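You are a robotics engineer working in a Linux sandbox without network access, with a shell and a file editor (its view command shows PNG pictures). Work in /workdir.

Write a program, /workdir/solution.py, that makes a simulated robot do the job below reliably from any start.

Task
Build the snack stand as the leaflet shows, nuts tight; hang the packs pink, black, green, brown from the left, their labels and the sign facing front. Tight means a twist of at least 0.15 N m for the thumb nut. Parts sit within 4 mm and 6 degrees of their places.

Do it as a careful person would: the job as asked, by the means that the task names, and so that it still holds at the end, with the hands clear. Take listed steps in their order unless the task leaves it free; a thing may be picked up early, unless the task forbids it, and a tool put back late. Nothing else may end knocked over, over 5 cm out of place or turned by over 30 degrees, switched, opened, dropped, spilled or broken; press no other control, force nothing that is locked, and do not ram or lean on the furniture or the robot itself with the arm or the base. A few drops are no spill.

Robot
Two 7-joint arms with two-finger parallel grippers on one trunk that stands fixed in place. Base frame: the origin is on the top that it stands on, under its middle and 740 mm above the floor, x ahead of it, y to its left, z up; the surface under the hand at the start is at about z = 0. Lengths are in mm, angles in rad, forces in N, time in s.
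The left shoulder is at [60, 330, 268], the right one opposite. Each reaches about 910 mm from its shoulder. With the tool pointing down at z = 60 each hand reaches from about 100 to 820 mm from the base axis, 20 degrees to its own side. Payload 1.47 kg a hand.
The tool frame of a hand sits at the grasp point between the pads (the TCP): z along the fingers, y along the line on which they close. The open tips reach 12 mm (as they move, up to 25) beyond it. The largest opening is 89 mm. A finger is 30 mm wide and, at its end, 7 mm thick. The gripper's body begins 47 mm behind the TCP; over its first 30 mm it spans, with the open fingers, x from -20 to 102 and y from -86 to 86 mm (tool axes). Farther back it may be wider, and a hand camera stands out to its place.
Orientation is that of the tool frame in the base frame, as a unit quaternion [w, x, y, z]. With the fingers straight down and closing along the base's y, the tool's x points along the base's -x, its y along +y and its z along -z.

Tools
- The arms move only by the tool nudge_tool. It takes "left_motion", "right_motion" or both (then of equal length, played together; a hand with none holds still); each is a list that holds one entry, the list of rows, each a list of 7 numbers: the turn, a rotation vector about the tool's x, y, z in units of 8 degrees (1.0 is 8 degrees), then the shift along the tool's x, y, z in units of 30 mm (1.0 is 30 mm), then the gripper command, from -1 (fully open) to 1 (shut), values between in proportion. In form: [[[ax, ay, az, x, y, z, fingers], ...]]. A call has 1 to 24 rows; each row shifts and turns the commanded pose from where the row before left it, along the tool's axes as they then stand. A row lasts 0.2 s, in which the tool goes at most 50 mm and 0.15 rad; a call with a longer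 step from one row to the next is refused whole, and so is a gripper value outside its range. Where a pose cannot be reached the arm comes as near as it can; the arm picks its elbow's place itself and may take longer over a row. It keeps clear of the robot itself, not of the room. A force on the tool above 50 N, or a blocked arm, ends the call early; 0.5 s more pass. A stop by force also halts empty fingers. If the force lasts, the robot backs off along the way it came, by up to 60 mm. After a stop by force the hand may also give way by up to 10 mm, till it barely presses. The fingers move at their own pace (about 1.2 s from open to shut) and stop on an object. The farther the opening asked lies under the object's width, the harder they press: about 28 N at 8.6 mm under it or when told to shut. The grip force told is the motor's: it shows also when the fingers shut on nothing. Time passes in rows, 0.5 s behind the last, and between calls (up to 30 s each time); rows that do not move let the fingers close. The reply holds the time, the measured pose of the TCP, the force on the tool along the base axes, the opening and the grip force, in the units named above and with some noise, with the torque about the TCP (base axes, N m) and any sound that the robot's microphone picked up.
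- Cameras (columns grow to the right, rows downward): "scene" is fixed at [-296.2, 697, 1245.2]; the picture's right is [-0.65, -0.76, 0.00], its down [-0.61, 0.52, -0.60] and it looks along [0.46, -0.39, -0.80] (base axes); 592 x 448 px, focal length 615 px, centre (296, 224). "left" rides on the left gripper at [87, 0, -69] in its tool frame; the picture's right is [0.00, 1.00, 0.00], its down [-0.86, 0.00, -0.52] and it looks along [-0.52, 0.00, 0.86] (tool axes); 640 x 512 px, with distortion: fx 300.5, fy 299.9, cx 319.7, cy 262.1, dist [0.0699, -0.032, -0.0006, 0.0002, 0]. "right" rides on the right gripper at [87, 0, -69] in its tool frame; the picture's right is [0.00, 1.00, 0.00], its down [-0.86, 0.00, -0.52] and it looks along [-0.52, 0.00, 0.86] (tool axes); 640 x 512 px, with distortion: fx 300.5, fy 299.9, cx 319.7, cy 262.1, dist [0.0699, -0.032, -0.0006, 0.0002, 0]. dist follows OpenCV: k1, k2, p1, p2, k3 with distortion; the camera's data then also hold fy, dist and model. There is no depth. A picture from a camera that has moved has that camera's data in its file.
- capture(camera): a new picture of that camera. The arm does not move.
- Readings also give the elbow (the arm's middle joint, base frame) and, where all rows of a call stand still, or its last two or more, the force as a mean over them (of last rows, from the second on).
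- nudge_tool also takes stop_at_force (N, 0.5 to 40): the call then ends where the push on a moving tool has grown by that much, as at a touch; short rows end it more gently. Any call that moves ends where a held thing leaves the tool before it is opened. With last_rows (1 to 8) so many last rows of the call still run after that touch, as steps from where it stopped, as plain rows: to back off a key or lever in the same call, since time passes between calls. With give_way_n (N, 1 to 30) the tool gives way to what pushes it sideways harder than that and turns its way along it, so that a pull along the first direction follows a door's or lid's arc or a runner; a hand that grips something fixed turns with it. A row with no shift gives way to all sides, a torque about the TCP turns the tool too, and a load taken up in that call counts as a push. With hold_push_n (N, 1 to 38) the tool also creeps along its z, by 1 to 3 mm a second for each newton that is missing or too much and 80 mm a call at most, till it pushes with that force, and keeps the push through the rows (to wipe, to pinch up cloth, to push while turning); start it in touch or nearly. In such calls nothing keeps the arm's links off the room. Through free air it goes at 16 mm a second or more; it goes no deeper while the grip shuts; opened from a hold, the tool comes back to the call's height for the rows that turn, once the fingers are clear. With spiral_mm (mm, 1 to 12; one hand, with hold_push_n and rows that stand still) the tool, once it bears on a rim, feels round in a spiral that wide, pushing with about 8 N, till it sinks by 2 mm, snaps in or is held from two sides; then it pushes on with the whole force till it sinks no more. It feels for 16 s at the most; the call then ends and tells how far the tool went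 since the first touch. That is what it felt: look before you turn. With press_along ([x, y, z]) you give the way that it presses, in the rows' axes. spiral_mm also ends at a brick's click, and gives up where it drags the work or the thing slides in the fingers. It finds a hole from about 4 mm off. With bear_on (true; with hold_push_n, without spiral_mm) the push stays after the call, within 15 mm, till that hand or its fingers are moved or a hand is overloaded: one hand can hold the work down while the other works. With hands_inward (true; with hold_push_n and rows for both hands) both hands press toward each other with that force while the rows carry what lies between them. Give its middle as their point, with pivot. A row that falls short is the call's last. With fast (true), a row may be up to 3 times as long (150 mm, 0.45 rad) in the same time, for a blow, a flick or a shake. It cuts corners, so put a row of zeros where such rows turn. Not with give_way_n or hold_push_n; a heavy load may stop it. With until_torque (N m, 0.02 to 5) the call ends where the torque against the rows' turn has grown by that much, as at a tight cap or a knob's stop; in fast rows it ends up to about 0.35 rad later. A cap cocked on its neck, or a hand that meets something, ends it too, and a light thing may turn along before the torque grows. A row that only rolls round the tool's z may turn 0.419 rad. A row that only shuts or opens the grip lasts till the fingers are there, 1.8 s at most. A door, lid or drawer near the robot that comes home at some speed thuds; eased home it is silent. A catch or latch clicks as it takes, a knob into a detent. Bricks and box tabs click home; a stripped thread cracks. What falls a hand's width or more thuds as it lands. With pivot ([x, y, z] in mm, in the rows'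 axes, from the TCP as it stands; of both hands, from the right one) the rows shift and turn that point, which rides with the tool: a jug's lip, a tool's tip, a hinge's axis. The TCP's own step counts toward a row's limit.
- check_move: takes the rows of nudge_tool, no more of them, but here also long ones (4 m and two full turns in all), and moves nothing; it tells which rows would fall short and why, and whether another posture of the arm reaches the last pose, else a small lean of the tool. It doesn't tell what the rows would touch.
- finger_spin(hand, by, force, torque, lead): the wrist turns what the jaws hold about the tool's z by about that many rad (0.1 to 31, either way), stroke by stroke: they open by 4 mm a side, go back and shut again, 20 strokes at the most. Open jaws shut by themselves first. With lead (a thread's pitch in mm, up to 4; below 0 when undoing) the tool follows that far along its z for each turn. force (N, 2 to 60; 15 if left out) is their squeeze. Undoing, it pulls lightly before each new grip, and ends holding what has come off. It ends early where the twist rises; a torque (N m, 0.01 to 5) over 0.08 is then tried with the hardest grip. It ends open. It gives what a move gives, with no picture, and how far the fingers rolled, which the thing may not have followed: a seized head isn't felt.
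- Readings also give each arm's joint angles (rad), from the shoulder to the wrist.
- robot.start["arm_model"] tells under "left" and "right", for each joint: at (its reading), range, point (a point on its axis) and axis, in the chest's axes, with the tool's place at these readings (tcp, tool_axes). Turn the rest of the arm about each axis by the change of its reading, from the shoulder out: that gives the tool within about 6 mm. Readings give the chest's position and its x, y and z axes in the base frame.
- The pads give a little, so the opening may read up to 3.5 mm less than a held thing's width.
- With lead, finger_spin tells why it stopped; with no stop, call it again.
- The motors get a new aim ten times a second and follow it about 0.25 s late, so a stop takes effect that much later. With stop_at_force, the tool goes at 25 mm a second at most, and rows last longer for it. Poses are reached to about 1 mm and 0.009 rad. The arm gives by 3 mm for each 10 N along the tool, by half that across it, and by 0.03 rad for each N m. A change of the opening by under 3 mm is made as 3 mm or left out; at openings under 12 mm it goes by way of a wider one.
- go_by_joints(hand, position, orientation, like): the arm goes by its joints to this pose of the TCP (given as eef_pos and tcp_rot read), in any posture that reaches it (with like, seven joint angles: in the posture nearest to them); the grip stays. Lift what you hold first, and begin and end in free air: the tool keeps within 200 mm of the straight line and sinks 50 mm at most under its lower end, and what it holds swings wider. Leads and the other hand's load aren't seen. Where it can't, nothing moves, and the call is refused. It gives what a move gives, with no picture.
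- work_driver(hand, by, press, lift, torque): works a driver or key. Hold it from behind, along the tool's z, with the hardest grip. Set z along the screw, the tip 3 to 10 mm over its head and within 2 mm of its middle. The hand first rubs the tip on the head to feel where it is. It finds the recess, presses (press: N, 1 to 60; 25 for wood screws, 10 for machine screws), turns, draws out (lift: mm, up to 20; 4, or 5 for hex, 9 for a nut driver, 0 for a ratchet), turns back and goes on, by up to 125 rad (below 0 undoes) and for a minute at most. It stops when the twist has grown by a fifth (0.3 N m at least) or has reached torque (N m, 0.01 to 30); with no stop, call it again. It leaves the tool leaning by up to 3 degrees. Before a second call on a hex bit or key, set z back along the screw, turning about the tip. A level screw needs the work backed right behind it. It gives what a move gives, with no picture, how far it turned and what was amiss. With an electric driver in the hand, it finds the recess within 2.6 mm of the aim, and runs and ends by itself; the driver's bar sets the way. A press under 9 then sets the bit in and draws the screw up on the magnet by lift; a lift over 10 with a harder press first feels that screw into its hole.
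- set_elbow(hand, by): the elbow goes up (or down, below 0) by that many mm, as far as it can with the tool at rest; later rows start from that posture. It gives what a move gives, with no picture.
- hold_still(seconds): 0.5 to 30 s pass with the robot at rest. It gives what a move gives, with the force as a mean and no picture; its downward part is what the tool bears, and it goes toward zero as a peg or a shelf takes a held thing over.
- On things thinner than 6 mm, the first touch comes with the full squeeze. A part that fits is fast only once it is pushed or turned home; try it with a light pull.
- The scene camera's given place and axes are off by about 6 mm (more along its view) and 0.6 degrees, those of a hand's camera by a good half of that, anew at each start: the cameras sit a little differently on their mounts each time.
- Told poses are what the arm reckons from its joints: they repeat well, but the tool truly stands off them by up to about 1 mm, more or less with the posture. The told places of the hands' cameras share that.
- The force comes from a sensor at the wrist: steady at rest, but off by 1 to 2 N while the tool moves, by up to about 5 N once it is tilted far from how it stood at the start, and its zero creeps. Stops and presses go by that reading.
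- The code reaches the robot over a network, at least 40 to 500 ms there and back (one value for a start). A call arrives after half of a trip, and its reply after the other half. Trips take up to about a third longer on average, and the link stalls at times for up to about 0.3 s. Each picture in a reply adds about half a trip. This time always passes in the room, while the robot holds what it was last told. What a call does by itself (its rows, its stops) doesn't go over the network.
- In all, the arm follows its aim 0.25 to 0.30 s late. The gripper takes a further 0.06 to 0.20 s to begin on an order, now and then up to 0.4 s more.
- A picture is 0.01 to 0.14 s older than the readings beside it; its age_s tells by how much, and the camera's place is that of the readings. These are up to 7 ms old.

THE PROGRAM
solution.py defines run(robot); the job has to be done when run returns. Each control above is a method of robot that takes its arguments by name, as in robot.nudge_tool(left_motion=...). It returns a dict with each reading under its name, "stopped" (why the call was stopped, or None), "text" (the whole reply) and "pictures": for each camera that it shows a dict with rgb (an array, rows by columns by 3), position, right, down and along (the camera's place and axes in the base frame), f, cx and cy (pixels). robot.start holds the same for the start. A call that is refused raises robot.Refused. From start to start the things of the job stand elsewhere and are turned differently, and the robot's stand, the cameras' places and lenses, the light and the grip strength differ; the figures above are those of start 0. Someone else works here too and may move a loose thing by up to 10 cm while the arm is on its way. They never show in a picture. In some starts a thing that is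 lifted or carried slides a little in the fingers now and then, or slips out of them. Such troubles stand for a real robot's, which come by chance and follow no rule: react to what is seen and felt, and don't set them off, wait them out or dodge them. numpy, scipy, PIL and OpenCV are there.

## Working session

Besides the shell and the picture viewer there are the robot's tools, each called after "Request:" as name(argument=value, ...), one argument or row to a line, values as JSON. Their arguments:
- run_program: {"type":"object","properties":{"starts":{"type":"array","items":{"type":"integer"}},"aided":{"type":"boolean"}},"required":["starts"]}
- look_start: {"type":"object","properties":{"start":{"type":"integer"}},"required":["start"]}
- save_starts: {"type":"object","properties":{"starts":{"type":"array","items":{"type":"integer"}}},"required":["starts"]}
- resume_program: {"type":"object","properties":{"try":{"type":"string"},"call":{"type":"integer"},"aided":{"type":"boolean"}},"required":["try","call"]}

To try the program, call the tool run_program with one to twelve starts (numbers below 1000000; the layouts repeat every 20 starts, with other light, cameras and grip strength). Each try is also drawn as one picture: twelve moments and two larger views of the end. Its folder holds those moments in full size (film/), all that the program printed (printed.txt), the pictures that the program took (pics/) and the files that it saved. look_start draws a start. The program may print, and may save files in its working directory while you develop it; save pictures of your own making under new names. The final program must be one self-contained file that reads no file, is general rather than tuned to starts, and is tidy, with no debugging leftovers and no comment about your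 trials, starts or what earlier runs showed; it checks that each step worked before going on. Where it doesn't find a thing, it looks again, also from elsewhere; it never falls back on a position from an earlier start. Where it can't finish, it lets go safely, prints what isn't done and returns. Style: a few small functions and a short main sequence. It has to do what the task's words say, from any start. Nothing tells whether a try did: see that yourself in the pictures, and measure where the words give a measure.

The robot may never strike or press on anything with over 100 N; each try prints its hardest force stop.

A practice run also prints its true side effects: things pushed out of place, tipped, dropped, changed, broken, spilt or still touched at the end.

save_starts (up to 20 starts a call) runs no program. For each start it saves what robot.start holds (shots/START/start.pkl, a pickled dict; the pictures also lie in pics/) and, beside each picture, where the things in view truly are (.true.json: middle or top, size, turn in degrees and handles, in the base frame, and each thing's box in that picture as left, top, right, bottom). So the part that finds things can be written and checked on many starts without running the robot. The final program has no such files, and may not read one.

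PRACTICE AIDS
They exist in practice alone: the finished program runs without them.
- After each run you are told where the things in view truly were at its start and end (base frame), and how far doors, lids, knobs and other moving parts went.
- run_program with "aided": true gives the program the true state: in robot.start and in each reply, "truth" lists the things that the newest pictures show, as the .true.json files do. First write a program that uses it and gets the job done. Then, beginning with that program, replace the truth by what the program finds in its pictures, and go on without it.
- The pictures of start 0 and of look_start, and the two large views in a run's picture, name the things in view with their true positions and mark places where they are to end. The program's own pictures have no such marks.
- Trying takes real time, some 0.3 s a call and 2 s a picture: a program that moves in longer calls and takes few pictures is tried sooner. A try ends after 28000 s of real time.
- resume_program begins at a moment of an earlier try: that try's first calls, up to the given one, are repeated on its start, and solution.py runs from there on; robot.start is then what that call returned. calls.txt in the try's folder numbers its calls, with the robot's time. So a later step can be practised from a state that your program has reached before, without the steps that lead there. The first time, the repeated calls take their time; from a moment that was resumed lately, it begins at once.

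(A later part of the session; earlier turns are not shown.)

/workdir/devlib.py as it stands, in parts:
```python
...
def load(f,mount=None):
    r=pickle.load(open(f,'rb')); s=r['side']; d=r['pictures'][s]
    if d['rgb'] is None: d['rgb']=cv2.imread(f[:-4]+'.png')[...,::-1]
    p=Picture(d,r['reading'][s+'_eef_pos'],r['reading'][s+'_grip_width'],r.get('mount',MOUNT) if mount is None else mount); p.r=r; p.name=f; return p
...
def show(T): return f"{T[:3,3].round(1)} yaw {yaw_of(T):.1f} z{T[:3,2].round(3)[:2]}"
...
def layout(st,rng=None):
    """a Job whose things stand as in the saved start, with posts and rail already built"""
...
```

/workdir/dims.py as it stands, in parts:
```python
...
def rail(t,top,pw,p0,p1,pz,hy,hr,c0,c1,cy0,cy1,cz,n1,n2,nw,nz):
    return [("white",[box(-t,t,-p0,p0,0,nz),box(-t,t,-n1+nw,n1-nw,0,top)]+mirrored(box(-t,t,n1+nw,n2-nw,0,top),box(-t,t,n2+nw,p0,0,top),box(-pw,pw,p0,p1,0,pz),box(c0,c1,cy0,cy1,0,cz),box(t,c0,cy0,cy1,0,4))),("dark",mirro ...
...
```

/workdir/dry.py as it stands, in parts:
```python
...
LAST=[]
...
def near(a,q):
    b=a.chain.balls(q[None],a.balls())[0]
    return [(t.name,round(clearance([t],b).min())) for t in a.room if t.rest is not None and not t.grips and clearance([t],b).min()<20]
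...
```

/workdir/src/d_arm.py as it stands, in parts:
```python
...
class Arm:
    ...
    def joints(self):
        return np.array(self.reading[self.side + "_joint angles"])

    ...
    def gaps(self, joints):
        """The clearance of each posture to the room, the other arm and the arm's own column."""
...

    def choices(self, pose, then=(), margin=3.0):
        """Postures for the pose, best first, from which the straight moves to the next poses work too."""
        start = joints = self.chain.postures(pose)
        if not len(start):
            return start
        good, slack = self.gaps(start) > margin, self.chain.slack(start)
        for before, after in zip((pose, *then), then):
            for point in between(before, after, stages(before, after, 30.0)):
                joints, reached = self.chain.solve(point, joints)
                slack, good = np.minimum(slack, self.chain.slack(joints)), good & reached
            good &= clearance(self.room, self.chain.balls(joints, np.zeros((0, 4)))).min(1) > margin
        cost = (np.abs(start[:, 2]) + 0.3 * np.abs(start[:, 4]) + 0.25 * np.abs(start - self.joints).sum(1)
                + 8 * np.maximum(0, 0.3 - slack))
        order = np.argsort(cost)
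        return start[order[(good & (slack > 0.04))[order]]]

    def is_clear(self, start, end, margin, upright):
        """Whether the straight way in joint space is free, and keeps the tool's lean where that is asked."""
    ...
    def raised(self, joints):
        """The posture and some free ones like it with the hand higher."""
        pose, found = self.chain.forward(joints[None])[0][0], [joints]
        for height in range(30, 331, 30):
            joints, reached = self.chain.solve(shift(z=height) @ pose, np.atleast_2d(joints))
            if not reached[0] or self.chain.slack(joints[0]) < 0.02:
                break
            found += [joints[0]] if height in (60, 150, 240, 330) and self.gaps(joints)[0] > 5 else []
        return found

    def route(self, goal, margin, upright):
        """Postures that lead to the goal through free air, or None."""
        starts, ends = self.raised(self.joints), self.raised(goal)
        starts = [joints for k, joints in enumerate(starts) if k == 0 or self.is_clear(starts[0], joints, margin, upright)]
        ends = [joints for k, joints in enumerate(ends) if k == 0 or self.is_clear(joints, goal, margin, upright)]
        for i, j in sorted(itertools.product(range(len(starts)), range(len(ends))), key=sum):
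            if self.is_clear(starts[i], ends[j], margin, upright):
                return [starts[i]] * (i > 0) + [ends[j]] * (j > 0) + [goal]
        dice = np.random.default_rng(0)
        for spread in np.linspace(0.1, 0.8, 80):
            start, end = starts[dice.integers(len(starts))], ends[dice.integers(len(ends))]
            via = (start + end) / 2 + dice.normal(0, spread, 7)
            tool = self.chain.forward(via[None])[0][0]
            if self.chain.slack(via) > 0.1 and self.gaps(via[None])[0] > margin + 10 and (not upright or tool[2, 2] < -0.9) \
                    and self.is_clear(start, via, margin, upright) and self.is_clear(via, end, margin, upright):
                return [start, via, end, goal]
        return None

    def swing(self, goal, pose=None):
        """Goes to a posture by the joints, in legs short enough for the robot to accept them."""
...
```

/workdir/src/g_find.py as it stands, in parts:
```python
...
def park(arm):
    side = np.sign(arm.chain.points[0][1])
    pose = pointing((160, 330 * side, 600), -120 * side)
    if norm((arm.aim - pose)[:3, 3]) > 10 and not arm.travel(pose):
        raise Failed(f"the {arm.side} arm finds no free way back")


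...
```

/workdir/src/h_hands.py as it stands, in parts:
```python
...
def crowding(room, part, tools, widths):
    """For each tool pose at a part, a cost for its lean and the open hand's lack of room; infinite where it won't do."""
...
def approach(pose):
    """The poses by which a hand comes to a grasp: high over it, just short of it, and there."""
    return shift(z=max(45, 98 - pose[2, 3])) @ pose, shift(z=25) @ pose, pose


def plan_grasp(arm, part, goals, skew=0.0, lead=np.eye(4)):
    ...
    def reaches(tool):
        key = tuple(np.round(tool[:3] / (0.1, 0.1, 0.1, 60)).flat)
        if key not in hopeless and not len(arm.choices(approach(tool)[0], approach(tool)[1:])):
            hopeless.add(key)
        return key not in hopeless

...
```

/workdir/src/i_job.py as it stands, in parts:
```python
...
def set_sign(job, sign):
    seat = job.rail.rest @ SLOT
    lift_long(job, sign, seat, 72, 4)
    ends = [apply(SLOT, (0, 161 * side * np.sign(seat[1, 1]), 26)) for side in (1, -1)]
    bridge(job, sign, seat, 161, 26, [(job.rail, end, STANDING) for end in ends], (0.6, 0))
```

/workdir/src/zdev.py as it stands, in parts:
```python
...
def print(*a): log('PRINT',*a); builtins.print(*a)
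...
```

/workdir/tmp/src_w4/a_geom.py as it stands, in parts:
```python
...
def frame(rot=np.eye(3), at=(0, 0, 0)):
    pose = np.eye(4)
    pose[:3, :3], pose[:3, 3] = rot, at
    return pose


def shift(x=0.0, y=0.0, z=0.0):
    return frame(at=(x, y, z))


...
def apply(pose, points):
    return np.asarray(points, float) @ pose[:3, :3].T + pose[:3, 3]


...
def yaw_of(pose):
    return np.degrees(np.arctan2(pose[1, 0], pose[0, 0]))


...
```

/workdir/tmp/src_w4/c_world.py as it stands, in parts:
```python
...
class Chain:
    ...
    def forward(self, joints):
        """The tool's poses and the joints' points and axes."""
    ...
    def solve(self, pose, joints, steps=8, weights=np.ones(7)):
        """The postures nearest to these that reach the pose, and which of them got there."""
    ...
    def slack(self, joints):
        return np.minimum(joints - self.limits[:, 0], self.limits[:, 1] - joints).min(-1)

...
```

```bash
cd /workdir && nproc && cat py && cat devlib.py && (for g in "0 1 2 3 4" "5 6 7 8 9" "10 11 12 13 14" "15 16 17 18 19"; do ./py dry.py 11,12,13,14,15 $g > tmp/dry_$(echo $g|cut -d' ' -f1).txt 2>&1 & done; wait; cat tmp/dry_0.txt tmp/dry_5.txt tmp/dry_10.txt tmp/dry_15.txt)
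```

```text
2
#!/bin/bash
cd /workdir; PYTHONPATH=/workdir:$PYTHONPATH exec python "$@"
import pickle,glob,sys,json,os,time
for f in sorted(glob.glob('/workdir/src/[a-y]_*.py')): exec(compile(open(f).read(),f,'exec'))
np.set_printoptions(precision=2,suppress=True,linewidth=170)
def load(f,mount=None):
    r=pickle.load(open(f,'rb')); s=r['side']; d=r['pictures'][s]
    if d['rgb'] is None: d['rgb']=cv2.imread(f[:-4]+'.png')[...,::-1]
    p=Picture(d,r['reading'][s+'_eef_pos'],r['reading'][s+'_grip_width'],r.get('mount',MOUNT) if mount is None else mount); p.r=r; p.name=f; return p
def truth(st):
    th={}
    for c in ['scene','left','right']:
        for t in json.load(open(f'/workdir/shots/{st%20}/pics/000_{c}.true.json'))['things']: th[(t['name'],tuple(t['centre']))]=t
    return list(th.values())
SET=sorted(glob.glob('/workdir/runs/012_start*'))
def rtruth(run,name): return sorted([t for t in json.load(open(run+'/truth.json')) if name in t['name']],key=lambda t:t['centre'][1])
def surveypics(run,s):
    m=load(run+('/posts_0.pkl' if s=='l' else '/endr_0.pkl')).r['mount']
    return [load(f'{run}/{s}{k}.pkl',m) for k in range(3)]
def crop(p,at,half,sc,dots=(),img=None):
    c=p.pixels(np.array(at,float)); h=np.broadcast_to(half,2); M=np.array([[-sc,0,sc*(c[0]+h[0])],[0,-sc,sc*(c[1]+h[1])]])
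    im=cv2.warpAffine(p.rgb if img is None else img,M,(int(2*h[0]*sc),int(2*h[1]*sc)),flags=cv2.INTER_CUBIC)
    for pts,col in dots:
        if len(pts):
            for u,v in p.pixels(pts)@M[:,:2].T+M[:,2]: cv2.circle(im,(int(u*4),int(v*4)),4,col,-1,cv2.LINE_AA,2)
    return im
def sheet(ims,cols,out='/workdir/tmp/a.png'):
    h=max(i.shape[0] for i in ims); w=max(i.shape[1] for i in ims); W=np.zeros((h*((len(ims)+cols-1)//cols),w*cols,3),np.uint8)
    for k,i in enumerate(ims): W[k//cols*h:k//cols*h+i.shape[0],k%cols*w:k%cols*w+i.shape[1]]=i if i.ndim==3 else i[...,None]
    cv2.imwrite(out,W[...,::-1])
def over(p,thing,pose,at,half,sc,spacing=2.5):
    shape=thing if isinstance(thing,Thing) else Thing("x",thing)
    return crop(p,apply(pose,at),half,sc,[(apply(pose,pts),(0,255,255) if k%2==0 else (0,255,0)) for k,(paint,pts,n) in enumerate(visible_outline(shape,pose,p,spacing))])
def tpose(t,z=0): return flat((*t['centre'][:2],z),t['yaw']+90)
def show(T): return f"{T[:3,3].round(1)} yaw {yaw_of(T):.1f} z{T[:3,2].round(3)[:2]}"
def note(*a): pass
class _R: start=pickle.load(open('/workdir/shots/0/start.pkl','rb'))
def loadj(run,n,job=None):
    """picture number n of a run with the job's state at that time"""
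    f=glob.glob(f'/workdir/runs/{run}/{n:03d}?.pkl')[0]; p=load(f); r=p.r; job=job or Job(_R)
    for t,(name,pose,g) in zip(job.room,r['things']): t.rest=pose; t.grips={}; t.g=g
    p.screens+=[(t,t.rest,t.solids) for t in job.room if t.rest is not None and t.shape[0][0]]+[(None,r['other'][0],finger_solids(r['other'][1]))]
    p.here=frame(r['aim'][:3,:3],p.tool[:3,3]); p.job=job
    return p
def verbose():
    global note
    def note(*a): print('    *',*[show(x) if np.shape(x)==(4,4) else round(float(x),2) if isinstance(x,(float,np.floating)) else x for x in a])
def layout(st,rng=None):
    """a Job whose things stand as in the saved start, with posts and rail already built"""
    class R: start=pickle.load(open(f'/workdir/shots/{st}/start.pkl','rb'))
    job=Job(R); T=truth(st); g=lambda n:[t for t in T if n in t['name']]
    job.base.rest=tpose(g('stand base')[0]); 
    ps=g('post'); job.board.rest=flat(np.mean([p['centre'] for p in ps],0)*(1,1,0),wrap(2*(ps[0]['yaw']+90))/2)
    job.sign.rest=tpose(g('stand sign')[0],5); job.clutter.rest=shift(z=58)
    job.leaflet.rest=flat((job.board.rest[0,3]+60,job.board.rest[1,3]+20,6))@turn(Y,30)
    for p,S in zip(job.posts,SOCKETS): p.rest=job.base.rest@S@shift(z=-30)
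    job.rail.rest=job.base.rest@shift(22.5,0,178)
    for p,n in zip(job.packs,('pink','spiral','green','chocolate')):
        if g(n): p.rest=tpose(g(n)[0],136.5); p.rest=flat(p.rest[:3,3],wrap(2*yaw_of(p.rest))/2)
    job.side_wall.rest=shift(y=min(-520,np.mean([p.rest[1,3] for p in job.packs if p.rest is not None])-200))
    for p,t in zip(job.nuts,g('nut')): p.rest=flat(t['centre'])@shift(z=-6)
    for p,t in zip(job.hooks,g('hook')):
        z=t['centre'][2]; lie=np.eye(4) if t['tilt']<45 else turn(Y,90) if z>25 else turn(X,90*(1 if rng is None else rng.choice([-1,1])))
        yaw=t['yaw']+90 if rng is None or z in(26,27) else rng.uniform(0,360)
        p.rest=flat(t['centre'],yaw)@lie@shift(22,0,-15.3)
    for a in (job.left,job.right):
        side=np.sign(a.chain.points[0][1]); P=pointing((160,330*side,600),-120*side); q=a.chain.postures(P); q=q[np.abs(q[:,2]).argmin()]
        a.reading[a.side+'_joint angles']=q
    return job
def state(run,name):
    """the Job as it stood at a checkpoint of a run (offline)"""
    s=pickle.load(open(glob.glob(f'/workdir/runs/{run}*')[-1]+f'/state_{name}.pkl','rb'))
    class R: start=s['reading']
    job=Job(R)
    for a in(job.left,job.right): a.aim,a.asked,a.mount=s['arms'][a.side]
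    for t,(rest,g) in zip(job.room,s['things']): t.rest=rest; t.grips={getattr(job,k):v for k,v in g.items()}
    for t,f in zip(job.room,s.get('fitted',())): t.fitted=f
    return job
0 11:L0 2rail 12:L-8 2rail slack0.04 13:L0 2rail 14:L-0 2rail 15:L0 5othe 15s
1 11:L0 2rail 12:L-0 2rail slack0.06 13:L0 2rail 14:L-0 2rail slack0.08 15:L0 5othe 17s
2 11:FAILED there is no free way for the pink pack 
    from [ 351. -521.  319.] [-0.57 -0.45 -0.01  2.21 -0.01  1.38 -2.18] gap [42.] [] raised 4
    to [216. -31. 212.] z[ 0. -0. -1.] postures 14 plain 14 choices 14 [ 1.09 -0.44 -0.    2.51 -0.    1.07 -0.51] [('clutter', 4)] raised 4 9s
3 11:L0 2rail 12:FAILED there is no free way for the black pack 
    from [ 227. -424.  319.] [-0.49 -1.02 -0.01  2.52 -0.01  1.63 -2.29] gap [42.] [] raised 5
    to [223. -35. 212.] z[ 0. -0. -1.] postures 15 plain 15 choices 15 [ 1.07 -0.44 -0.    2.51 -0.    1.07 -0.54] [('clutter', 4)] raised 4 12s
4 11:L0 2rail 12:L0 2rail 13:L0 2rail 14:L-0 2rail 15:L0 8othe 19s
5 11:L0 2rail 12:L-8 2rail slack0.06 13:FAILED there is no free way for the green pack 
    from [ 399. -357.  319.] [-0.08 -0.47 -0.    2.23 -0.    1.39 -1.74] gap [42.] [] raised 2
    to [169. -47. 212.] z[ 0. -0. -1.] postures 16 plain 11 choices 11 [ 1.21 -0.57 -0.    2.61 -0.    1.11 -0.4 ] [('side wall', 19), ('clutter', 4)] raised 4 11s
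6 11:L0 2rail 12:L-0 2rail slack0.05 13:L0 2rail 14:L-0 2rail 15:L0 5othe 16s
7 11:L0 2rail 12:L-8 2rail slack0.04 13:L0 2rail 14:L-0 2rail 15:L0 5othe 17s
8 11:L0 2rail 12:L0 2rail 13:L0 2rail 14:L-0 2rail 15:L0 6othe 11s
9 11:L0 2rail 12:FAILED the right hand can't reach the black pack 
    from [243.  78. 266.] [ 1.22 -0.1  -0.07  2.04 -0.01  1.2  -0.4 ] gap [30.] [] raised 3
    to [ 203. -372.  199.] z[ 0.02  0.14 -0.99] postures 19 plain 12 choices 0 [-45. -60. -59. -42. -47. -32.  10.  10.  10.  10.  10.  10.  10.  10.  10.  10.  10.   9. -62.] 3s
10 11:L0 2rail 12:L16 2rail slack0.05 13:L0 2rail 14:L-0 2rail slack0.08 15:L0 6othe 18s
11 11:L0 2rail 12:L0 2rail slack0.08 13:L0 2rail 14:L-0 2rail 15:L0 4othe 13s
12 11:L0 2rail 12:L0 2rail slack0.04 13:FAILED there is no free way for the green pack 
    from [ 411. -359.  319.] [-0.08 -0.43 -0.    2.2  -0.    1.38 -1.56] gap [42.] [] raised 2
    to [244. -76. 212.] z[ 0. -0. -1.] postures 16 plain 11 choices 11 [ 0.95 -0.53 -0.    2.58 -0.    1.09 -0.62] [('clutter', 4)] raised 5 12s
13 11:L0 2rail 12:L-8 2rail slack0.04 13:L0 2rail 14:L-0 2rail 15:L0 5othe 19s
14 11:L0 2rail 12:L0 2rail slack0.08 13:L0 2rail 14:L-0 2rail 15:FAILED the right arm finds no free way back 
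    from [246.  18. 266.] [ 1.01 -0.28  0.06  2.21  0.02  1.2  -0.56] gap [24.] [] raised 3
    to [ 160. -330.  600.] z[-0.  0. -1.] postures 9 plain 9 choices 9 [-0.01 -0.65  0.    1.34  0.    2.45  1.04] [] raised 2 19s
15 11:L0 2rail 12:L-8 2rail slack0.05 13:L0 2rail 14:L-0 2rail 15:L0 4othe 19s
16 11:FAILED there is no free way for the pink pack 
    from [ 387. -466.  319.] [-0.38 -0.43 -0.01  2.19 -0.    1.37 -2.08] gap [42.] [] raised 2
    to [239.   1. 212.] z[-0. -0. -1.] postures 15 plain 15 choices 15 [ 1.08 -0.29 -0.    2.39 -0.    1.05 -0.48] [('clutter', 4)] raised 4 8s
17 11:L0 2rail 12:L0 2rail slack0.08 13:L0 2rail 14:L-0 2rail 15:L0 6othe 20s
18 11:L0 2rail 13:L0 2rail 14:L-0 2rail 15:L0 4othe 10s
19 11:L0 2rail 12:L0 2rail slack0.06 13:L0 2rail 14:L-0 2rail 15:L0 5othe 16s
```

```bash
cd /workdir && ls runs | tr '\n' ' ' && cat lg && grep -l "22[0-9] N\|22[0-9]\.[0-9] N" runs/*/log.txt; python - <<'E'
import pickle
s=pickle.load(open('/workdir/shots/0/start.pkl','rb'))
print(s['arm_model']['right']['range'], s['arm_model']['left']['range'])
E
grep -h "go_by" runs/029*/log.txt | grep -o "\[[^]]*\] *$\|\[[-0-9. ]*\]  *" | head -0; grep -h "go_by" runs/029*/log.txt | awk '{print}' | python3 -c "
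import sys,re
for l in sys.stdin:
    m=re.findall(r'\[([-0-9. ]+)\]',l); q=[x.split() for x in m if len(x.split())==7]
    if q and float(q[0][3])>=2.9: print(l[:70],q[0])
"
```

```text
002_start1 003_start12 004_start5 005_start10 005_start7 006_start10 006_start12 006_start5 006_start7 007_start12 008_start12 009_start100 009_start101 009_start102 009_start103 009_start104 009_start105 009_start107 009_start108 009_start109 009_start111 009_start114 009_start117 010_start105 011_start105 012_start100 012_start101 012_start102 012_start103 012_start104 012_start109 012_start114 012_start117 013_start14 014_start112 015_start112 016_start112 017_start112 018_start112 019_start112 020_start112 021_start112 022_start112 023_start112 024_start112 025_start112 026_start112 027_start112 028_start112 029_start120 029_start124 029_start125 029_start129 029_start130 029_start133 030_start14 #!/bin/bash
# lg run [from-pattern] [lines] : compact log view
f=$(ls -d /workdir/runs/$1* | tail -1)/log.txt
if [ -n "$2" ]; then sed -n "/$2/,\$p" $f; else cat $f; fi | head -${3:-400} | sed -E 's/\[ +/[/g; s/ +\]/]/g; s/ +/ /g; s/ M\[-?0\.[0-9]* -?0\.[0-9]* -?0\.[0-9]*\] \[/ [/; s/the force on the tool changed by as much.*/F/; s/\{.stop_at_force.: ([0-9.]+)\}/saf\1/' | cut -c1-${W:-190}
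runs/018_start112/log.txt
[[-3.05433, 3.05433], [-2.02458, 2.05949], [-3.05433, 3.05433], [-0.05236, 3.15905], [-3.05433, 3.05433], [-1.65806, 3.10669], [-3.05433, 3.05433]] [[-3.05433, 3.05433], [-2.02458, 2.05949], [-3.05433, 3.05433], [-0.05236, 3.15905], [-3.05433, 3.05433], [-1.65806, 3.10669], [-3.05433, 3.05433]]
  #95 l go_by t200.5 p[229.4 251.6 219.5] y-89.8 z[ 0.    -0.161] w24. ['0.3', '-1.2', '-0.', '2.9', '0.1', '1.4', '1.8']
  #96 l go_by t201.8 p[229.5 251.1 159.7] y-90.0 z[-0.001 -0.156] w24. ['0.3', '-1.2', '-0.1', '3.1', '0.1', '1.2', '1.8']
  #99 l go_by t208.1 p[229.5 249.7 159.4] y90.2 z[0.003 0.155] w24.0/0 ['0.6', '-1.', '0.', '3.', '-0.1', '1.2', '-1.']
  #102 l go_by t212.6 p[230.5 250.4 159.5] y-179.9 z[-0.156  0.004] w2 ['0.4', '-0.9', '-0.', '2.9', '0.', '1.3', '0.4']
   REFUSED go_by_joints [233. 255.  98.] [-0.59 -1.17  0.9   3.01  0.9 ['-0.59', '-1.17', '0.9', '3.01', '0.94', '1.44', '-2.76']
  #107 l go_by t223.2 p[250.2 284.4 170.5] y76.1 z[-0.054 -0.083] w36. ['-0.4', '-1.1', '0.5', '2.9', '0.5', '1.4', '-2.2']
   REFUSED go_by_joints [233. 255.  98.] [-0.59 -1.17  0.9   3.01  0.9 ['-0.59', '-1.17', '0.9', '3.01', '0.94', '1.44', '-2.76']
  #108 l go_by t225.1 p[241.8 265.4 133.9] y63.2 z[-0.101 -0.125] w36. ['-0.5', '-1.1', '0.6', '3.', '0.7', '1.4', '-2.4']
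   REFUSED go_by_joints [233. 255.  98.] [-0.59 -1.17  0.9   3.01  0.9 ['-0.59', '-1.17', '0.9', '3.01', '0.94', '1.44', '-2.76']
  #109 l go_by t226.7 p[236.8 258.4 115.9] y56.9 z[-0.117 -0.143] w36. ['-0.4', '-1.1', '0.7', '3.', '0.8', '1.4', '-2.5']
   REFUSED go_by_joints [233. 255.  98.] [-0.59 -1.17  0.9   3.01  0.9 ['-0.59', '-1.17', '0.9', '3.01', '0.94', '1.44', '-2.76']
  #110 l go_by t228.5 p[236.7 258.3 176.3] y56.9 z[-0.115 -0.144] w36. ['-0.4', '-1.1', '0.5', '2.9', '0.6', '1.5', '-2.4']
  #112 l go_by t233.8 p[232.5 254.6  98.2] y50.7 z[-0.129 -0.164] w36. ['1.3', '-1.8', '-1.3', '3.', '-1.1', '1.8', '-1.1']
  #94 l go_by t161.5 p[186.9 291.3 166.6] y-179.9 z[-0.157  0.004] w24 ['0.2', '-1.2', '-0.', '3.', '0.', '1.5', '0.2']
  #99 l go_by t169.2 p[185.8 291.5  98.2] y169.4 z[-0.396  0.053] w36. ['0.7', '-0.8', '-0.5', '3.', '-0.3', '1.3', '0.3']
  #100 l go_by t169.9 p[185.7 291.5  98.1] y169.4 z[-0.395  0.051] w36 ['0.7', '-0.8', '-0.5', '3.', '-0.3', '1.3', '0.3']
  #116 l go_by t194.2 p[186.5 354.7 166.1] y-179.9 z[-0.157 -0.   ] w3 ['-0.2', '-1.2', '0.', '3.', '-0.', '1.5', '-0.2']
  #119 l go_by t198.8 p[188.5 353.3  97.9] y149.8 z[-0.341  0.189] w35 ['0.8', '-1.', '-0.8', '3.', '-0.6', '1.5', '0.1']
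  #218 l go_by t566.9 p[253.3 400.6 169.4] y-90.0 z[ 0.    -0.155] w32 ['-0.5', '-0.9', '-0.', '2.9', '0.1', '1.2', '1.']
  #220 l go_by t571.0 p[253.4 398.9 169. ] y90.0 z[0.    0.155] w32.4/ ['-0.2', '-1.1', '0.', '3.', '-0.1', '1.2', '-1.7']
  #222 l go_by t576.9 p[252.8 399.2 168.8] y-0.2 z[ 0.157 -0.   ] w32. ['-0.4', '-1.2', '0.', '3.1', '0.1', '1.2', '2.7']
  #225 l go_by t587.3 p[253.3 400.6  98.2] y-5.7 z[-0.04  -0.008] w24. ['0.5', '-1.2', '-1.', '3.', '-0.9', '1.3', '-2.9']
  #252 l go_by t641.7 p[271.1 292.4 180.3] y-65.2 z[ 0.061 -0.141] w88 ['0.1', '-1.1', '-0.', '3.', '0.1', '1.2', '2.']
  #257 l go_by t649.6 p[270.4 291.7 180.2] y25.0 z[0.139 0.066] w88.8/ ['0.3', '-1.1', '-0.', '3.', '-0.1', '1.2', '-2.4']
  #260 l go_by t659.4 p[271.6 292.2 158.5] y-90.2 z[ 0.01  -0.016] w24 ['-0.6', '-1.2', '0.7', '2.9', '0.7', '1.4', '1.1']
   REFUSED go_by_joints [272. 292.  98.] [-0.61 -1.12  0.94  3.01  0.9 ['-0.61', '-1.12', '0.94', '3.01', '0.91', '1.2', '1.07']
   REFUSED go_by_joints [272. 292.  98.] [-0.62 -1.13  0.94  3.01  0.9 ['-0.62', '-1.13', '0.94', '3.01', '0.92', '1.21', '1.06']
  #261 l go_by t662.3 p[272.3 292.1  97.8] y-89.8 z[ 0.007 -0.021] w24 ['1.', '-1.2', '-1.', '3.', '-0.9', '1.2', '2.4']
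  #337 l go_by t791.8 p[323.6 404.1 168.2] y0.2 z[ 0.156 -0.004] w24.0 ['-0.3', '-0.8', '0.', '2.9', '0.1', '0.9', '2.8']
  #402 l go_by t929.3 p[199.8 132.1 159. ] y-14.9 z[ 0.15  -0.036] w88 ['1.1', '-0.9', '-0.', '3.', '-0.2', '1.', '-2.3']
  #424 l go_by t979.0 p[188.1 145.7 162.3] y10.0 z[0.156 0.028] w88.8/ ['1.1', '-0.9', '0.', '3.', '-0.2', '1.1', '-1.8']
  #428 l go_by t985.6 p[189.5 146.2 162. ] y-170.1 z[-0.154 -0.023] w8 ['0.8', '-0.8', '-0.', '2.9', '0.1', '1.1', '0.9']
  #95 l go_by t188.6 p[188.8 394.7 159.9] y-89.8 z[ 0.    -0.152] w24. ['-0.6', '-1.3', '-0.', '3.', '0.1', '1.4', '0.9']
  #98 l go_by t194.0 p[189.6 392.9 160.2] y90.2 z[-0.     0.161] w24.0 ['0.7', '-1.8', '-0.6', '3.', '-0.8', '2.', '-1.']
  #101 l go_by t198.6 p[190.2 393.7 159.5] y-179.9 z[-0.156 -0.002] w2 ['0.7', '-1.6', '-0.8', '2.9', '-0.7', '1.9', '0.5']
  #104 l go_by t204.1 p[196.2 395.   98.1] y-170.9 z[-0.231 -0.079] w3 ['0.7', '-1.6', '-1.1', '2.9', '-1.', '1.9', '0.7']
  #111 l go_by t217.8 p[276.  150.1 256. ] y-59.9 z[ 0.198 -0.353] w25 ['0.6', '-1.1', '-0.', '2.9', '0.2', '1.', '2.6']
  #119 l go_by t229.9 p[225.  255.3 220.8] y-90.0 z[ 0.    -0.155] w35 ['0.3', '-1.2', '-0.', '2.9', '0.1', '1.4', '1.8']
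  #120 l go_by t231.1 p[224.9 255.3 161. ] y-90.0 z[-0.001 -0.154] w35 ['0.3', '-1.2', '-0.1', '3.1', '0.1', '1.3', '1.8']
  #123 l go_by t236.8 p[225.5 253.8 161.4] y90.1 z[-0.     0.155] w35. ['0.6', '-1.', '0.', '3.', '-0.1', '1.3', '-1.']
  #126 l go_by t241.0 p[225.9 254.8 160.8] y-179.8 z[-0.154  0.002] w3 ['0.4', '-0.9', '0.', '2.9', '0.1', '1.3', '0.3']
  #129 l go_by t246.7 p[227.3 254.2 157.8] y63.9 z[-0.077 -0.008] w35. ['1.5', '-1.6', '-0.9', '2.9', '-0.8', '1.8', '-0.7']
  #130 l go_by t248.1 p[227.6 254.6  98.5] y64.0 z[-0.078 -0.006] w35. ['1.4', '-1.6', '-1.1', '3.', '-1.1', '1.7', '-0.8']
  #218 l go_by t621.2 p[296.3 290.  179.2] y-89.8 z[ 0.003 -0.155] w33 ['0.', '-0.8', '-0.', '2.9', '0.2', '1.1', '1.5']
  #222 l go_by t629.2 p[295.7 289.2 179.4] y-0.1 z[ 0.156 -0.   ] w33. ['0.2', '-1.', '-0.', '3.', '-0.1', '1.', '-2.9']
  #225 l go_by t640.1 p[295.7 289.7  97.8] y-96.5 z[-0.001 -0.014] w24 ['0.1', '-0.6', '0.', '3.', '0.', '0.8', '1.6']
  #95 l go_by t173.9 p[187.7 283.5 164.1] y89.8 z[0.    0.152] w24.1/0 ['0.5', '-1.3', '0.1', '3.1', '-0.1', '1.5', '-1.']
  #97 l go_by t176.3 p[188.8 285.  164.5] y-179.8 z[-0.159 -0.   ] w24 ['0.3', '-1.2', '-0.', '3.', '0.', '1.5', '0.3']
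  #100 l go_by t181.4 p[190.  284.1  98.1] y170.0 z[-0.395  0.064] w36 ['0.3', '-0.7', '-0.', '3.', '0.', '1.2', '0.1']
```

```bash
cd /workdir && cat > tmp/d9.py <<'E'
from devlib import *
job=layout(9,np.random.default_rng(1))
for h,n in zip(job.hooks,NOTCHES): h.rest=job.rail.rest@n
pack=job.packs[1]; arm=job.right; job.packs[0].rest=job.hooks[0].rest@shift(*HANGING)
print(show(pack.rest),job.side_wall.rest[1,3])
goal=frame(job.rail.rest[:3,:3],apply(job.hooks[1].rest,HANGING))
for c,w,g in PACK_GRASPS:
    T=pack.rest@g; A=approach(T)
    a=arm.choices(A[0],A[1:]); b=arm.choices(A[0],A[1:]+(shift(z=165)@T,))
    G=approach(goal@shift(-62)@g); d=arm.choices(G[0],G[1:])
    f=lambda q,P: arm.chain.solve(P,q[:1])[0][0] if len(q) else '-'
    print(c,T[:3,2],round(yaw_of(T)),crowding(arm.room,pack,T[None],[3.0]),crowding(arm.room,pack,(goal@g)[None],[3.0]),len(a),len(b),f(a,T),len(d),f(d,G[2]))
E
./py tmp/d9.py
```

```text
[ 207.  -344.   136.5] yaw -9.0 z[0. 0.] -558.5
1.0 [ 0.  0. -1.] -99 [0.] [1.71] 0 0 - 16 [ 0.84 -0.25  0.4   2.36  0.11  1.01  2.75]
1.0 [-0. -0. -1.] 81 [0.] [1.71] 0 0 - 13 [ 1.26 -0.23 -0.    2.36 -0.    1.01 -0.29]
1.0 [-0.02 -0.14 -0.99] -99 [0.67] [2.37] 0 0 - 13 [ 0.13 -0.25  1.09  2.22  0.19  1.18  2.69]
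1.0 [-0.02 -0.14 -0.99] 81 [0.67] [2.37] 0 0 - 10 [ 1.28 -0.11  0.01  2.22 -0.04  1.17 -0.25]
1.0 [-0.04 -0.27 -0.96] -99 [1.33] [3.02] 8 8 [ 0.53 -1.12 -0.06  3.02 -0.28  1.42  2.3 ] 18 [ 1.28  0.01  0.03  2.08 -0.07  1.32  2.92]
1.0 [-0.04 -0.27 -0.96] 81 [1.33] [3.02] 9 8 [ 0.37 -1.12  0.1   3.03 -0.15  1.39 -0.97] 10 [ 1.29  0.01  0.01  2.08 -0.07  1.32 -0.22]
1.0 [-0.06 -0.4  -0.91] -99 [2.] [inf] 11 9 [ 0.64 -0.95 -0.03  2.97 -0.32  1.43  2.45] 14 [ 1.29  0.13  0.03  1.94 -0.1   1.48  2.94]
1.0 [-0.06 -0.4  -0.91] 81 [inf] [inf] 11 9 [ 0.71 -0.95 -0.1   2.97 -0.37  1.45 -0.65] 8 [ 1.3   0.13  0.02  1.94 -0.1   1.48 -0.2 ]
1.0 [-0.08 -0.52 -0.85] -99 [2.67] [inf] 10 9 [ 0.77 -0.77 -0.06  2.91 -0.38  1.46  2.6 ] 10 [ 1.82  0.3  -0.54  1.79 -0.    1.63  2.84]
1.0 [-0.08 -0.52 -0.85] 81 [inf] [inf] 10 10 [ 0.8  -0.77 -0.09  2.91 -0.4   1.47 -0.53] 8 [ 1.31  0.26  0.03  1.79 -0.12  1.63 -0.19]
1.0 [-0.1  -0.63 -0.77] -99 [inf] [inf] 12 12 [ 0.79 -0.59 -0.    2.86 -0.39  1.48  2.67] 7 [ 1.56  0.41 -0.25  1.64 -0.07  1.78  2.89]
1.0 [-0.1  -0.63 -0.77] 81 [inf] [inf] 0 0 - 9 [ 1.32  0.4   0.04  1.64 -0.14  1.79 -0.17]
1.0 [-0.12 -0.73 -0.67] -99 [inf] [inf] 16 16 [ 0.67 -0.42  0.18  2.8  -0.36  1.49  2.7 ] 5 [ 1.32  0.53  0.06  1.49 -0.17  1.95  2.98]
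1.0 [-0.12 -0.73 -0.67] 81 [inf] [inf] 0 0 - 8 [ 1.33  0.53  0.05  1.49 -0.16  1.95 -0.17]
1.0 [-0.13 -0.82 -0.56] -99 [inf] [inf] 0 0 - 8 [ 1.33  0.68  0.07  1.33 -0.19  2.1   2.98]
1.0 [-0.13 -0.82 -0.56] 81 [inf] [inf] 0 0 - 5 [ 1.33  0.67  0.06  1.33 -0.19  2.1  -0.16]
0.0 [ 0.  0. -1.] -99 [0.] [1.71] 0 0 - 14 [ 1.11 -0.4   0.1   2.51  0.05  1.03  2.77]
0.0 [-0. -0. -1.] 81 [0.] [1.71] 0 0 - 15 [ 1.22 -0.4  -0.    2.51 -0.    1.03 -0.34]
0.0 [ 0.02  0.14 -0.99] -99 [0.67] [2.37] 0 0 - 17 [ 1.17 -0.51  0.01  2.64  0.07  0.89  2.73]
0.0 [ 0.02  0.14 -0.99] 81 [0.67] [2.37] 0 0 - 15 [ 1.2  -0.51 -0.01  2.64  0.06  0.89 -0.4 ]
0.0 [ 0.04  0.27 -0.96] -99 [1.33] [3.02] 0 0 - 9 [ 1.15 -0.63  0.01  2.76  0.16  0.76  2.64]
0.0 [ 0.04  0.27 -0.96] 81 [1.33] [3.02] 0 0 - 10 [ 1.18 -0.63 -0.02  2.76  0.14  0.75 -0.48]
0.0 [ 0.06  0.4  -0.91] -99 [2.] [inf] 0 0 - 4 [ 0.9  -0.74  0.25  2.86  0.55  0.69  2.33]
0.0 [ 0.06  0.4  -0.91] 81 [2.] [inf] 0 0 - 9 [ 0.93 -0.74  0.22  2.86  0.52  0.68 -0.79]
0.0 [ 0.08  0.52 -0.85] -99 [2.67] [inf] 11 9 [-1.04 -0.85  0.07  2.95  0.41  1.49  0.59] 5 [ 0.03 -1.34  0.88  2.88  1.4   1.39  1.76]
0.0 [ 0.08  0.52 -0.85] 81 [2.67] [inf] 17 15 [-0.96 -0.85 -0.01  2.96  0.37  1.46 -2.5 ] 9 [ 0.93 -0.83  0.23  2.96  0.74  0.59 -0.97]
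0.0 [ 0.1   0.63 -0.77] -99 [3.33] [inf] 0 0 - 4 [ 0.6  -0.99  0.54  3.01  1.28  0.78  1.79]
0.0 [ 0.1   0.63 -0.77] 81 [3.33] [inf] 0 0 - 8 [ 0.94 -0.89  0.24  3.04  1.02  0.52 -1.2 ]
0.0 [ 0.12  0.73 -0.67] -99 [4.] [inf] 0 0 - 0 -
0.0 [ 0.12  0.73 -0.67] 81 [4.] [inf] 0 0 - 0 -
0.0 [ 0.13  0.82 -0.56] -99 [12.98] [inf] 0 0 - 0 -
0.0 [ 0.13  0.82 -0.56] 81 [12.98] [inf] 0 0 - 0 -
```

```bash
cd /workdir && python - <<'E'
import re
p='src/d_arm.py'; s=open(p).read()
s=s.replace('''    def choices(self, pose, then=(), margin=3.0):''','''    def choices(self, pose, then=(), least_slack=0.04):''')
s=s.replace("good, slack = self.gaps(start) > margin,","good, slack = self.gaps(start) > 3,")
s=s.replace("np.zeros((0, 4)))).min(1) > margin","np.zeros((0, 4)))).min(1) > 3")
s=s.replace("(good & (slack > 0.04))[order]","(good & (slack > least_slack))[order]")
s=s.replace('''        for height in range(30, 331, 30):
''','''        for height in range(45, 331, 45):
''')
s=s.replace("found += [joints[0]] if height in (60, 150, 240, 330) and self.gaps(joints)[0] > 5 else []","found += [joints[0]] if self.gaps(joints)[0] > 5 else []")
open(p,'w').write(s)
p='src/h_hands.py'; s=open(p).read()
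s=s.replace("arm.choices(approach(tool)[0], approach(tool)[1:]))","arm.choices(approach(tool)[0], approach(tool)[1:], 0.06))")
open(p,'w').write(s)
p='src/i_job.py'; s=open(p).read()
s=s.replace('''    seat = job.rail.rest @ SLOT
''','''    seat = job.rail.rest @ SLOT
    if not sign.grips:
        for arm in job.arms:
            park(arm)
''')
open(p,'w').write(s)
E
cat > dryall <<'E'
#!/bin/bash
cd /workdir; ./py dry.py $1 0 1 2 3 4 5 6 7 8 9 > tmp/dry_0.txt 2>&1 & ./py dry.py $1 10 11 12 13 14 15 16 17 18 19 > tmp/dry_1.txt 2>&1; wait; cat tmp/dry_0.txt tmp/dry_1.txt
E
chmod +x dryall; export OMP_NUM_THREADS=1; ./dryall 11,12,13,14,15 | sed 's/ 2rail//g'
```

```text
0 11:L0 12:L-16 slack0.07 13:L0 14:L-0 15:L0 42base 9s
1 11:FAILED there is no free way for the pink pack 
    from [ 302. -421.  319.] [-0.34 -0.77 -0.01  2.42 -0.01  1.49 -1.75] gap [42.] [] raised 8
    to [169.  34. 212.] z[ 0. -0. -1.] postures 13 plain 13 choices 13 [ 1.28 -0.28 -0.    2.38 -0.    1.04 -0.33] [('clutter', 4)] raised 6 5s
2 11:FAILED there is no free way for the pink pack 
    from [ 351. -521.  319.] [-0.57 -0.45 -0.01  2.21 -0.01  1.38 -2.18] gap [42.] [] raised 7
    to [216. -31. 212.] z[ 0. -0. -1.] postures 14 plain 14 choices 14 [ 1.09 -0.44 -0.    2.51 -0.    1.07 -0.51] [('clutter', 4)] raised 6 5s
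3 11:L0 12:FAILED there is no free way for the black pack 
    from [ 227. -424.  319.] [-0.49 -1.02 -0.01  2.52 -0.01  1.63 -2.29] gap [42.] [] raised 8
    to [223. -35. 212.] z[ 0. -0. -1.] postures 15 plain 15 choices 15 [ 1.07 -0.44 -0.    2.51 -0.    1.07 -0.54] [('clutter', 4)] raised 6 6s
4 11:L0 12:FAILED there is no free way for the black pack 
    from [ 252. -412.  319.] [-0.38 -0.95 -0.01  2.5  -0.01  1.59 -1.98] gap [42.] [] raised 8
    to [222. -44. 212.] z[-0. -0. -1.] postures 13 plain 13 choices 13 [ 1.06 -0.47 -0.    2.53 -0.    1.08 -0.39] [('clutter', 4)] raised 6 7s
5 11:FAILED there is no free way for the pink pack 
    from [ 337. -363.  319.] [-0.1  -0.69 -0.01  2.37 -0.01  1.46 -1.77] gap [42.] [] raised 8
    to [163. 125. 212.] z[ 0. -0. -1.] postures 10 plain 10 choices 10 [ 1.35  0.01 -0.    2.08 -0.    1.05 -0.26] [('clutter', 4)] raised 6 5s
6 11:FAILED there is no free way for the pink pack 
    from [ 324. -376.  319.] [-0.16 -0.73 -0.01  2.4  -0.01  1.47 -1.6 ] gap [42.] [] raised 8
    to [152.  67. 212.] z[ 0. -0. -1.] postures 11 plain 9 choices 9 [ 1.34 -0.19 -0.    2.29 -0.    1.04 -0.35] [('clutter', 4)] raised 6 5s
7 11:FAILED there is no free way for the pink pack 
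    from [ 332. -376.  319.] [-0.15 -0.7  -0.01  2.38 -0.01  1.46 -1.66] gap [42.] [] raised 8
    to [188.  96. 212.] z[-0. -0. -1.] postures 10 plain 10 choices 10 [ 1.28 -0.06 -0.    2.16 -0.    1.05 -0.22] [('clutter', 4)] raised 6 5s
8 11:FAILED there is no free way for the pink pack 
    from [ 330. -460.  319.] [-0.43 -0.61 -0.01  2.33 -0.01  1.43 -2.06] gap [42.] [] raised 7
    to [185. -25. 212.] z[-0. -0. -1.] postures 13 plain 13 choices 13 [ 1.18 -0.46 -0.    2.53 -0.    1.08 -0.35] [('clutter', 4)] raised 6 6s
9 11:FAILED there is no free way for the pink pack 
    from [ 326. -388.  319.] [-0.2  -0.72 -0.01  2.39 -0.01  1.47 -1.62] gap [42.] [] raised 8
    to [184.  79. 212.] z[-0. -0. -1.] postures 11 plain 11 choices 11 [ 1.28 -0.12 -0.    2.22 -0.    1.04 -0.28] [('clutter', 4)] raised 6 6s
10 11:L0 12:L16 slack0.05 13:L0 14:L-0 slack0.08 15:L0 42base 13s
11 11:L0 12:L0 slack0.08 13:L0 14:L-0 15:L0 42base 11s
12 11:FAILED there is no free way for the pink pack 
    from [ 349. -353.  319.] [-0.08 -0.65 -0.    2.35 -0.    1.44 -1.56] gap [42.] [] raised 8
    to [244.  96. 212.] z[ 0. -0. -1.] postures 11 plain 11 choices 11 [ 1.17 -0.   -0.    2.09  0.    1.05 -0.41] [('clutter', 4)] raised 6 4s
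13 11:FAILED there is no free way for the pink pack 
    from [ 336. -364.  319.] [-0.11 -0.69 -0.01  2.38 -0.01  1.46 -1.67] gap [42.] [] raised 8
    to [183. 112. 212.] z[-0. -0. -1.] postures 10 plain 10 choices 10 [ 1.3  -0.02 -0.    2.11 -0.    1.05 -0.22] [('clutter', 4)] raised 6 5s
14 11:L0 12:L0 slack0.08 13:L0 14:L-0 15:L-0 42base 16s
15 11:FAILED there is no free way for the pink pack 
    from [ 336. -356.  319.] [-0.08 -0.7  -0.01  2.38 -0.01  1.46 -1.76] gap [42.] [] raised 8
    to [189.  88. 212.] z[-0. -0. -1.] postures 10 plain 10 choices 10 [ 1.27 -0.09 -0.    2.19 -0.    1.04 -0.28] [('clutter', 4)] raised 6 6s
16 11:FAILED there is no free way for the pink pack 
    from [ 387. -466.  319.] [-0.38 -0.43 -0.01  2.19 -0.    1.37 -2.08] gap [42.] [] raised 4
    to [239.   1. 212.] z[-0. -0. -1.] postures 15 plain 15 choices 15 [ 1.08 -0.29 -0.    2.39 -0.    1.05 -0.48] [('clutter', 4)] raised 6 4s
17 11:L0 12:L0 slack0.08 13:L0 14:L-0 15:L0 42base 16s
18 11:L0 13:L0 14:L-0 15:L0 42base 8s
19 11:FAILED there is no free way for the pink pack 
    from [ 362. -314.  319.] [ 0.07 -0.61 -0.01  2.32 -0.01  1.43 -1.65] gap [42.] [] raised 7
    to [211. 163. 212.] z[-0. -0. -1.] postures 12 plain 10 choices 10 [ 1.27  0.17 -0.    1.88  0.    1.09 -0.28] [('clutter', 4)] raised 6 4s
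```

```bash
cd /workdir && cat >> dry.py <<'E'
    if os.environ.get('WHY') and 'FAILED' in out[-1]:
        a,pose,then=LAST; goal=a.choices(pose,then)[0]; S,E=a.raised(a.joints),a.raised(goal)
        def tell(p,q):
            way=np.linspace(p,q,30); g=a.gaps(way); k=g.argmin(); return f"{a.is_clear(p,q,15,True)} min {g.min():.0f} at {k} {a.chain.forward(way[k][None])[0][0][:3,3].round()} {near(a,way[k])}"
        for q in S[1:]: print('  up',tell(S[0],q))
        for q in E[1:]: print('  down',tell(q,goal))
        for p in S[::2]:
            for q in E[::2]: print('  across',tell(p,q))
E
WHY=1 ./py dry.py 11 12
```

```text
12 11:FAILED there is no free way for the pink pack 
    from [ 349. -353.  319.] [-0.08 -0.65 -0.    2.35 -0.    1.44 -1.56] gap [42.] [] raised 8
    to [244.  96. 212.] z[ 0. -0. -1.] postures 11 plain 11 choices 11 [ 1.17 -0.   -0.    2.09  0.    1.05 -0.41] [('clutter', 4)] raised 6 4s
  up True min 42 at 0 [ 349. -353.  319.] []
  up True min 42 at 0 [ 349. -353.  319.] []
  up True min 42 at 0 [ 349. -353.  319.] []
  up True min 30 at 27 [ 351. -353.  488.] []
  up True min 21 at 21 [ 360. -354.  490.] []
  up False min 11 at 17 [ 369. -355.  496.] [('walls', 11)]
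  up False min -8 at 14 [ 388. -356.  523.] [('walls', -8)]
  down True min 4 at 29 [243.  96. 212.] [('clutter', 4)]
  down True min 4 at 29 [243.  96. 212.] [('clutter', 4)]
  down True min 4 at 29 [243.  96. 212.] [('clutter', 4)]
  down False min 4 at 29 [243.  96. 212.] [('clutter', 4)]
  down False min 4 at 29 [243.  96. 212.] [('clutter', 4)]
  across False min -5 at 23 [326.  10. 244.] [('rail', -1), ('hook', -5)]
  across False min -5 at 23 [323.   7. 314.] [('rail', -2), ('hook', -5)]
  across True min 16 at 14 [ 383. -145.  369.] [('rail', 16)]
  across False min -3 at 23 [330.  15. 261.] [('rail', -1), ('hook', -3)]
  across False min -4 at 21 [346. -23. 341.] [('rail', -2), ('hook', -4), ('hook', 8)]
  across True min 38 at 25 [300.  38. 400.] []
  across False min -2 at 25 [309.  51. 256.] [('rail', -2), ('hook', 0), ('hook', -2)]
  across False min -5 at 22 [341.  -0. 357.] [('rail', 0), ('hook', -5)]
  across False min -3 at 8 [ 389. -241.  477.] [('walls', -3)]
  across False min -48 at 8 [ 428. -231.  504.] [('walls', -48)]
  across False min -36 at 11 [ 417. -182.  496.] [('walls', -36)]
  across False min -22 at 11 [ 402. -188.  525.] [('walls', -22)]
```

```bash
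cd /workdir && python - <<'E'
p='src/d_arm.py'; s=open(p).read()
a=s.index("        for spread in np.linspace(0.1, 0.8, 80):"); b=s.index("        return None\n\n    def swing")
s=s[:a]+'''        for spread in np.linspace(0, 1, 120):
            start, end = starts[dice.integers(len(starts))], ends[dice.integers(len(ends))]
            tools = self.chain.forward(np.linspace(start, end, 3))[0]
            halfway = frame(tools[1, :3, :3], tools[::2, :3, 3].mean(0) + dice.normal(0, 150 * spread, 3))
            (via,), (reached,) = self.chain.solve(halfway, [(start + end) / 2 + dice.normal(0, 0.6 * spread, 7)])
            if reached and self.chain.slack(via) > 0.1 and self.gaps(via[None])[0] > margin \\
                    and self.is_clear(start, via, margin, upright) and self.is_clear(via, end, margin, upright):
                return [start, via, end, goal]
'''+s[b:]
s=s.replace("range(45, 331, 45)","range(60, 301, 60)")
open(p,'w').write(s)
E
./dryall 11,12,13,14,15 | sed 's/ 2rail//g'
```

```text
0 11:L0 12:L-16 slack0.07 13:L0 14:L-0 15:L0 42base 10s
1 11:L0 12:L-0 slack0.06 13:L0 14:L-0 slack0.08 15:L0 42base 7s
2 11:L0 12:L0 13:L0 14:L-0 15:L0 42base 11s
3 11:L0 12:L0 slack0.08 13:L0 14:L-0 15:L0 42base 9s
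4 11:L0 12:L0 13:L0 14:L-0 15:L0 42base 11s
5 11:L0 12:FAILED there is no free way for the black pack 
    from [ 213. -376.  319.] [-0.37 -1.08 -0.06  2.54  0.07  1.74 -2.04] gap [42.] [] raised 6
    to [166.  35. 212.] z[-0.    0.14 -0.99] postures 16 plain 16 choices 16 [ 1.27 -0.38 -0.01  2.5   0.06  0.89 -0.37] [('clutter', 4)] raised 5 13s
6 11:L0 12:L0 slack0.04 13:L0 14:L-0 15:L0 42base 12s
7 11:L0 12:L-8 slack0.05 13:L0 14:L-0 15:L0 35side 10s
8 11:FAILED there is no free way for the pink pack 
    from [ 330. -460.  319.] [-0.43 -0.61 -0.01  2.33 -0.01  1.43 -2.06] gap [42.] [] raised 6
    to [185. -25. 212.] z[-0. -0. -1.] postures 13 plain 13 choices 13 [ 1.18 -0.46 -0.    2.53 -0.    1.08 -0.35] [('clutter', 4)] raised 5 13s
9 11:L0 12:L-16 slack0.04 13:L0 14:L-0 15:L0 42base 17s
10 11:L0 12:L16 slack0.05 13:FAILED the left arm finds no free way back 
    from [309.  24. 362.] [ 1.02  0.25 -0.39  1.4   0.37  2.14  0.44] gap [-2.] [] raised 1
    to [160. 330. 600.] z[-0. -0. -1.] postures 9 plain 9 choices 9 [-0.01 -0.65  0.    1.34  0.    2.45  1.04] [] raised 2 10s
11 11:L0 12:L0 slack0.08 13:L0 14:L-0 15:L0 42base 7s
12 11:L0 12:L0 slack0.04 13:L0 14:L-0 15:L0 12side 11s
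13 11:L0 12:L-8 slack0.04 13:L0 14:L-0 15:L0 26side 11s
14 11:L0 12:L0 slack0.08 13:L0 14:L-0 15:L-0 42base 8s
15 11:L0 12:L-8 slack0.05 13:L0 14:L-0 15:L0 42base 12s
16 11:L0 12:L0 13:L0 14:L-0 15:L0 42base 14s
17 11:L0 12:L0 slack0.08 13:L0 14:L-0 15:L0 42base 13s
18 11:FAILED there is no free way for the pink pack 
    from [ 301. -491.  319.] [-0.57 -0.65 -0.01  2.35 -0.01  1.44 -1.89] gap [42.] [] raised 6
    to [164. -29. 212.] z[ 0. -0. -1.] postures 17 plain 17 choices 17 [ 1.24 -0.51 -0.    2.56 -0.    1.09 -0.42] [('clutter', 4)] raised 5 13s
19 11:L0 12:L0 slack0.06 13:FAILED there is no free way for the green pack 
    from [ 423. -306.  319.] [ 0.07 -0.39 -0.    2.16 -0.    1.37 -1.64] gap [42.] [] raised 3
    to [208.  -9. 212.] z[-0. -0. -1.] postures 13 plain 11 choices 11 [ 1.14 -0.38 -0.    2.46 -0.    1.06 -0.41] [('clutter', 4)] raised 5 16s
```

```bash
cd /workdir && WHY=1 ./py dry.py 11 8;  WHY=1 ./py dry.py 13 19
```

```text
8 11:FAILED there is no free way for the pink pack 
    from [ 330. -460.  319.] [-0.43 -0.61 -0.01  2.33 -0.01  1.43 -2.06] gap [42.] [] raised 6
    to [185. -25. 212.] z[-0. -0. -1.] postures 13 plain 13 choices 13 [ 1.18 -0.46 -0.    2.53 -0.    1.08 -0.35] [('clutter', 4)] raised 5 12s
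  up True min 42 at 0 [ 330. -460.  319.] []
  up True min 42 at 0 [ 330. -460.  319.] []
  up True min 42 at 0 [ 330. -460.  319.] []
  up True min 37 at 20 [ 343. -466.  495.] []
  up True min 21 at 14 [ 359. -475.  498.] []
  down True min 4 at 29 [185. -25. 212.] [('clutter', 4)]
  down True min 4 at 29 [185. -25. 212.] [('clutter', 4)]
  down False min 4 at 29 [185. -25. 212.] [('clutter', 4)]
  down False min 4 at 29 [185. -25. 212.] [('clutter', 4)]
  across False min -5 at 24 [263. -73. 231.] [('rail', -2), ('hook', 0), ('hook', -5)]
  across False min -5 at 23 [275. -88. 330.] [('rail', -2), ('hook', 15), ('hook', -5)]
  across True min 8 at 29 [185. -25. 452.] [('walls', 8)]
  across False min -5 at 23 [283. -78. 259.] [('rail', -2), ('hook', 5), ('hook', -5)]
  across False min -3 at 23 [277. -86. 355.] [('rail', 0), ('hook', 13), ('hook', -3)]
  across True min 8 at 29 [185. -25. 452.] [('walls', 8)]
  across False min -15 at 7 [ 398. -348.  487.] [('walls', -15)]
  across False min -3 at 9 [ 383. -311.  498.] [('walls', -3)]
  across False min 8 at 28 [202. -33. 456.] [('walls', 8)]
19 13:FAILED there is no free way for the green pack 
    from [ 423. -306.  319.] [ 0.07 -0.39 -0.    2.16 -0.    1.37 -1.64] gap [42.] [] raised 3
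    to [208.  -9. 212.] z[-0. -0. -1.] postures 13 plain 11 choices 11 [ 1.14 -0.38 -0.    2.46 -0.    1.06 -0.41] [('clutter', 4)] raised 5 9s
  up True min 42 at 0 [ 423. -306.  319.] []
  up True min 12 at 29 [ 423. -306.  439.] [('walls', 12)]
  down True min 4 at 29 [208.  -9. 212.] [('clutter', 4)]
  down True min 4 at 29 [208.  -9. 212.] [('clutter', 4)]
  down False min 4 at 29 [208.  -9. 212.] [('clutter', 4)]
  down False min 4 at 29 [208.  -9. 212.] [('clutter', 4)]
  across False min -4 at 20 [310. -70. 245.] [('rail', -3), ('hook', 15), ('hook', -4)]
  across False min -5 at 20 [307. -73. 328.] [('rail', -3), ('hook', 17), ('hook', -5)]
  across True min 6 at 29 [208.  -9. 452.] [('walls', 6)]
  across False min -3 at 23 [284. -38. 259.] [('rail', -1), ('hook', -3), ('hook', 13)]
  across False min -4 at 23 [278. -46. 355.] [('rail', -1), ('hook', -4), ('hook', 5)]
  across False min 6 at 29 [208.  -9. 452.] [('walls', 6)]
```

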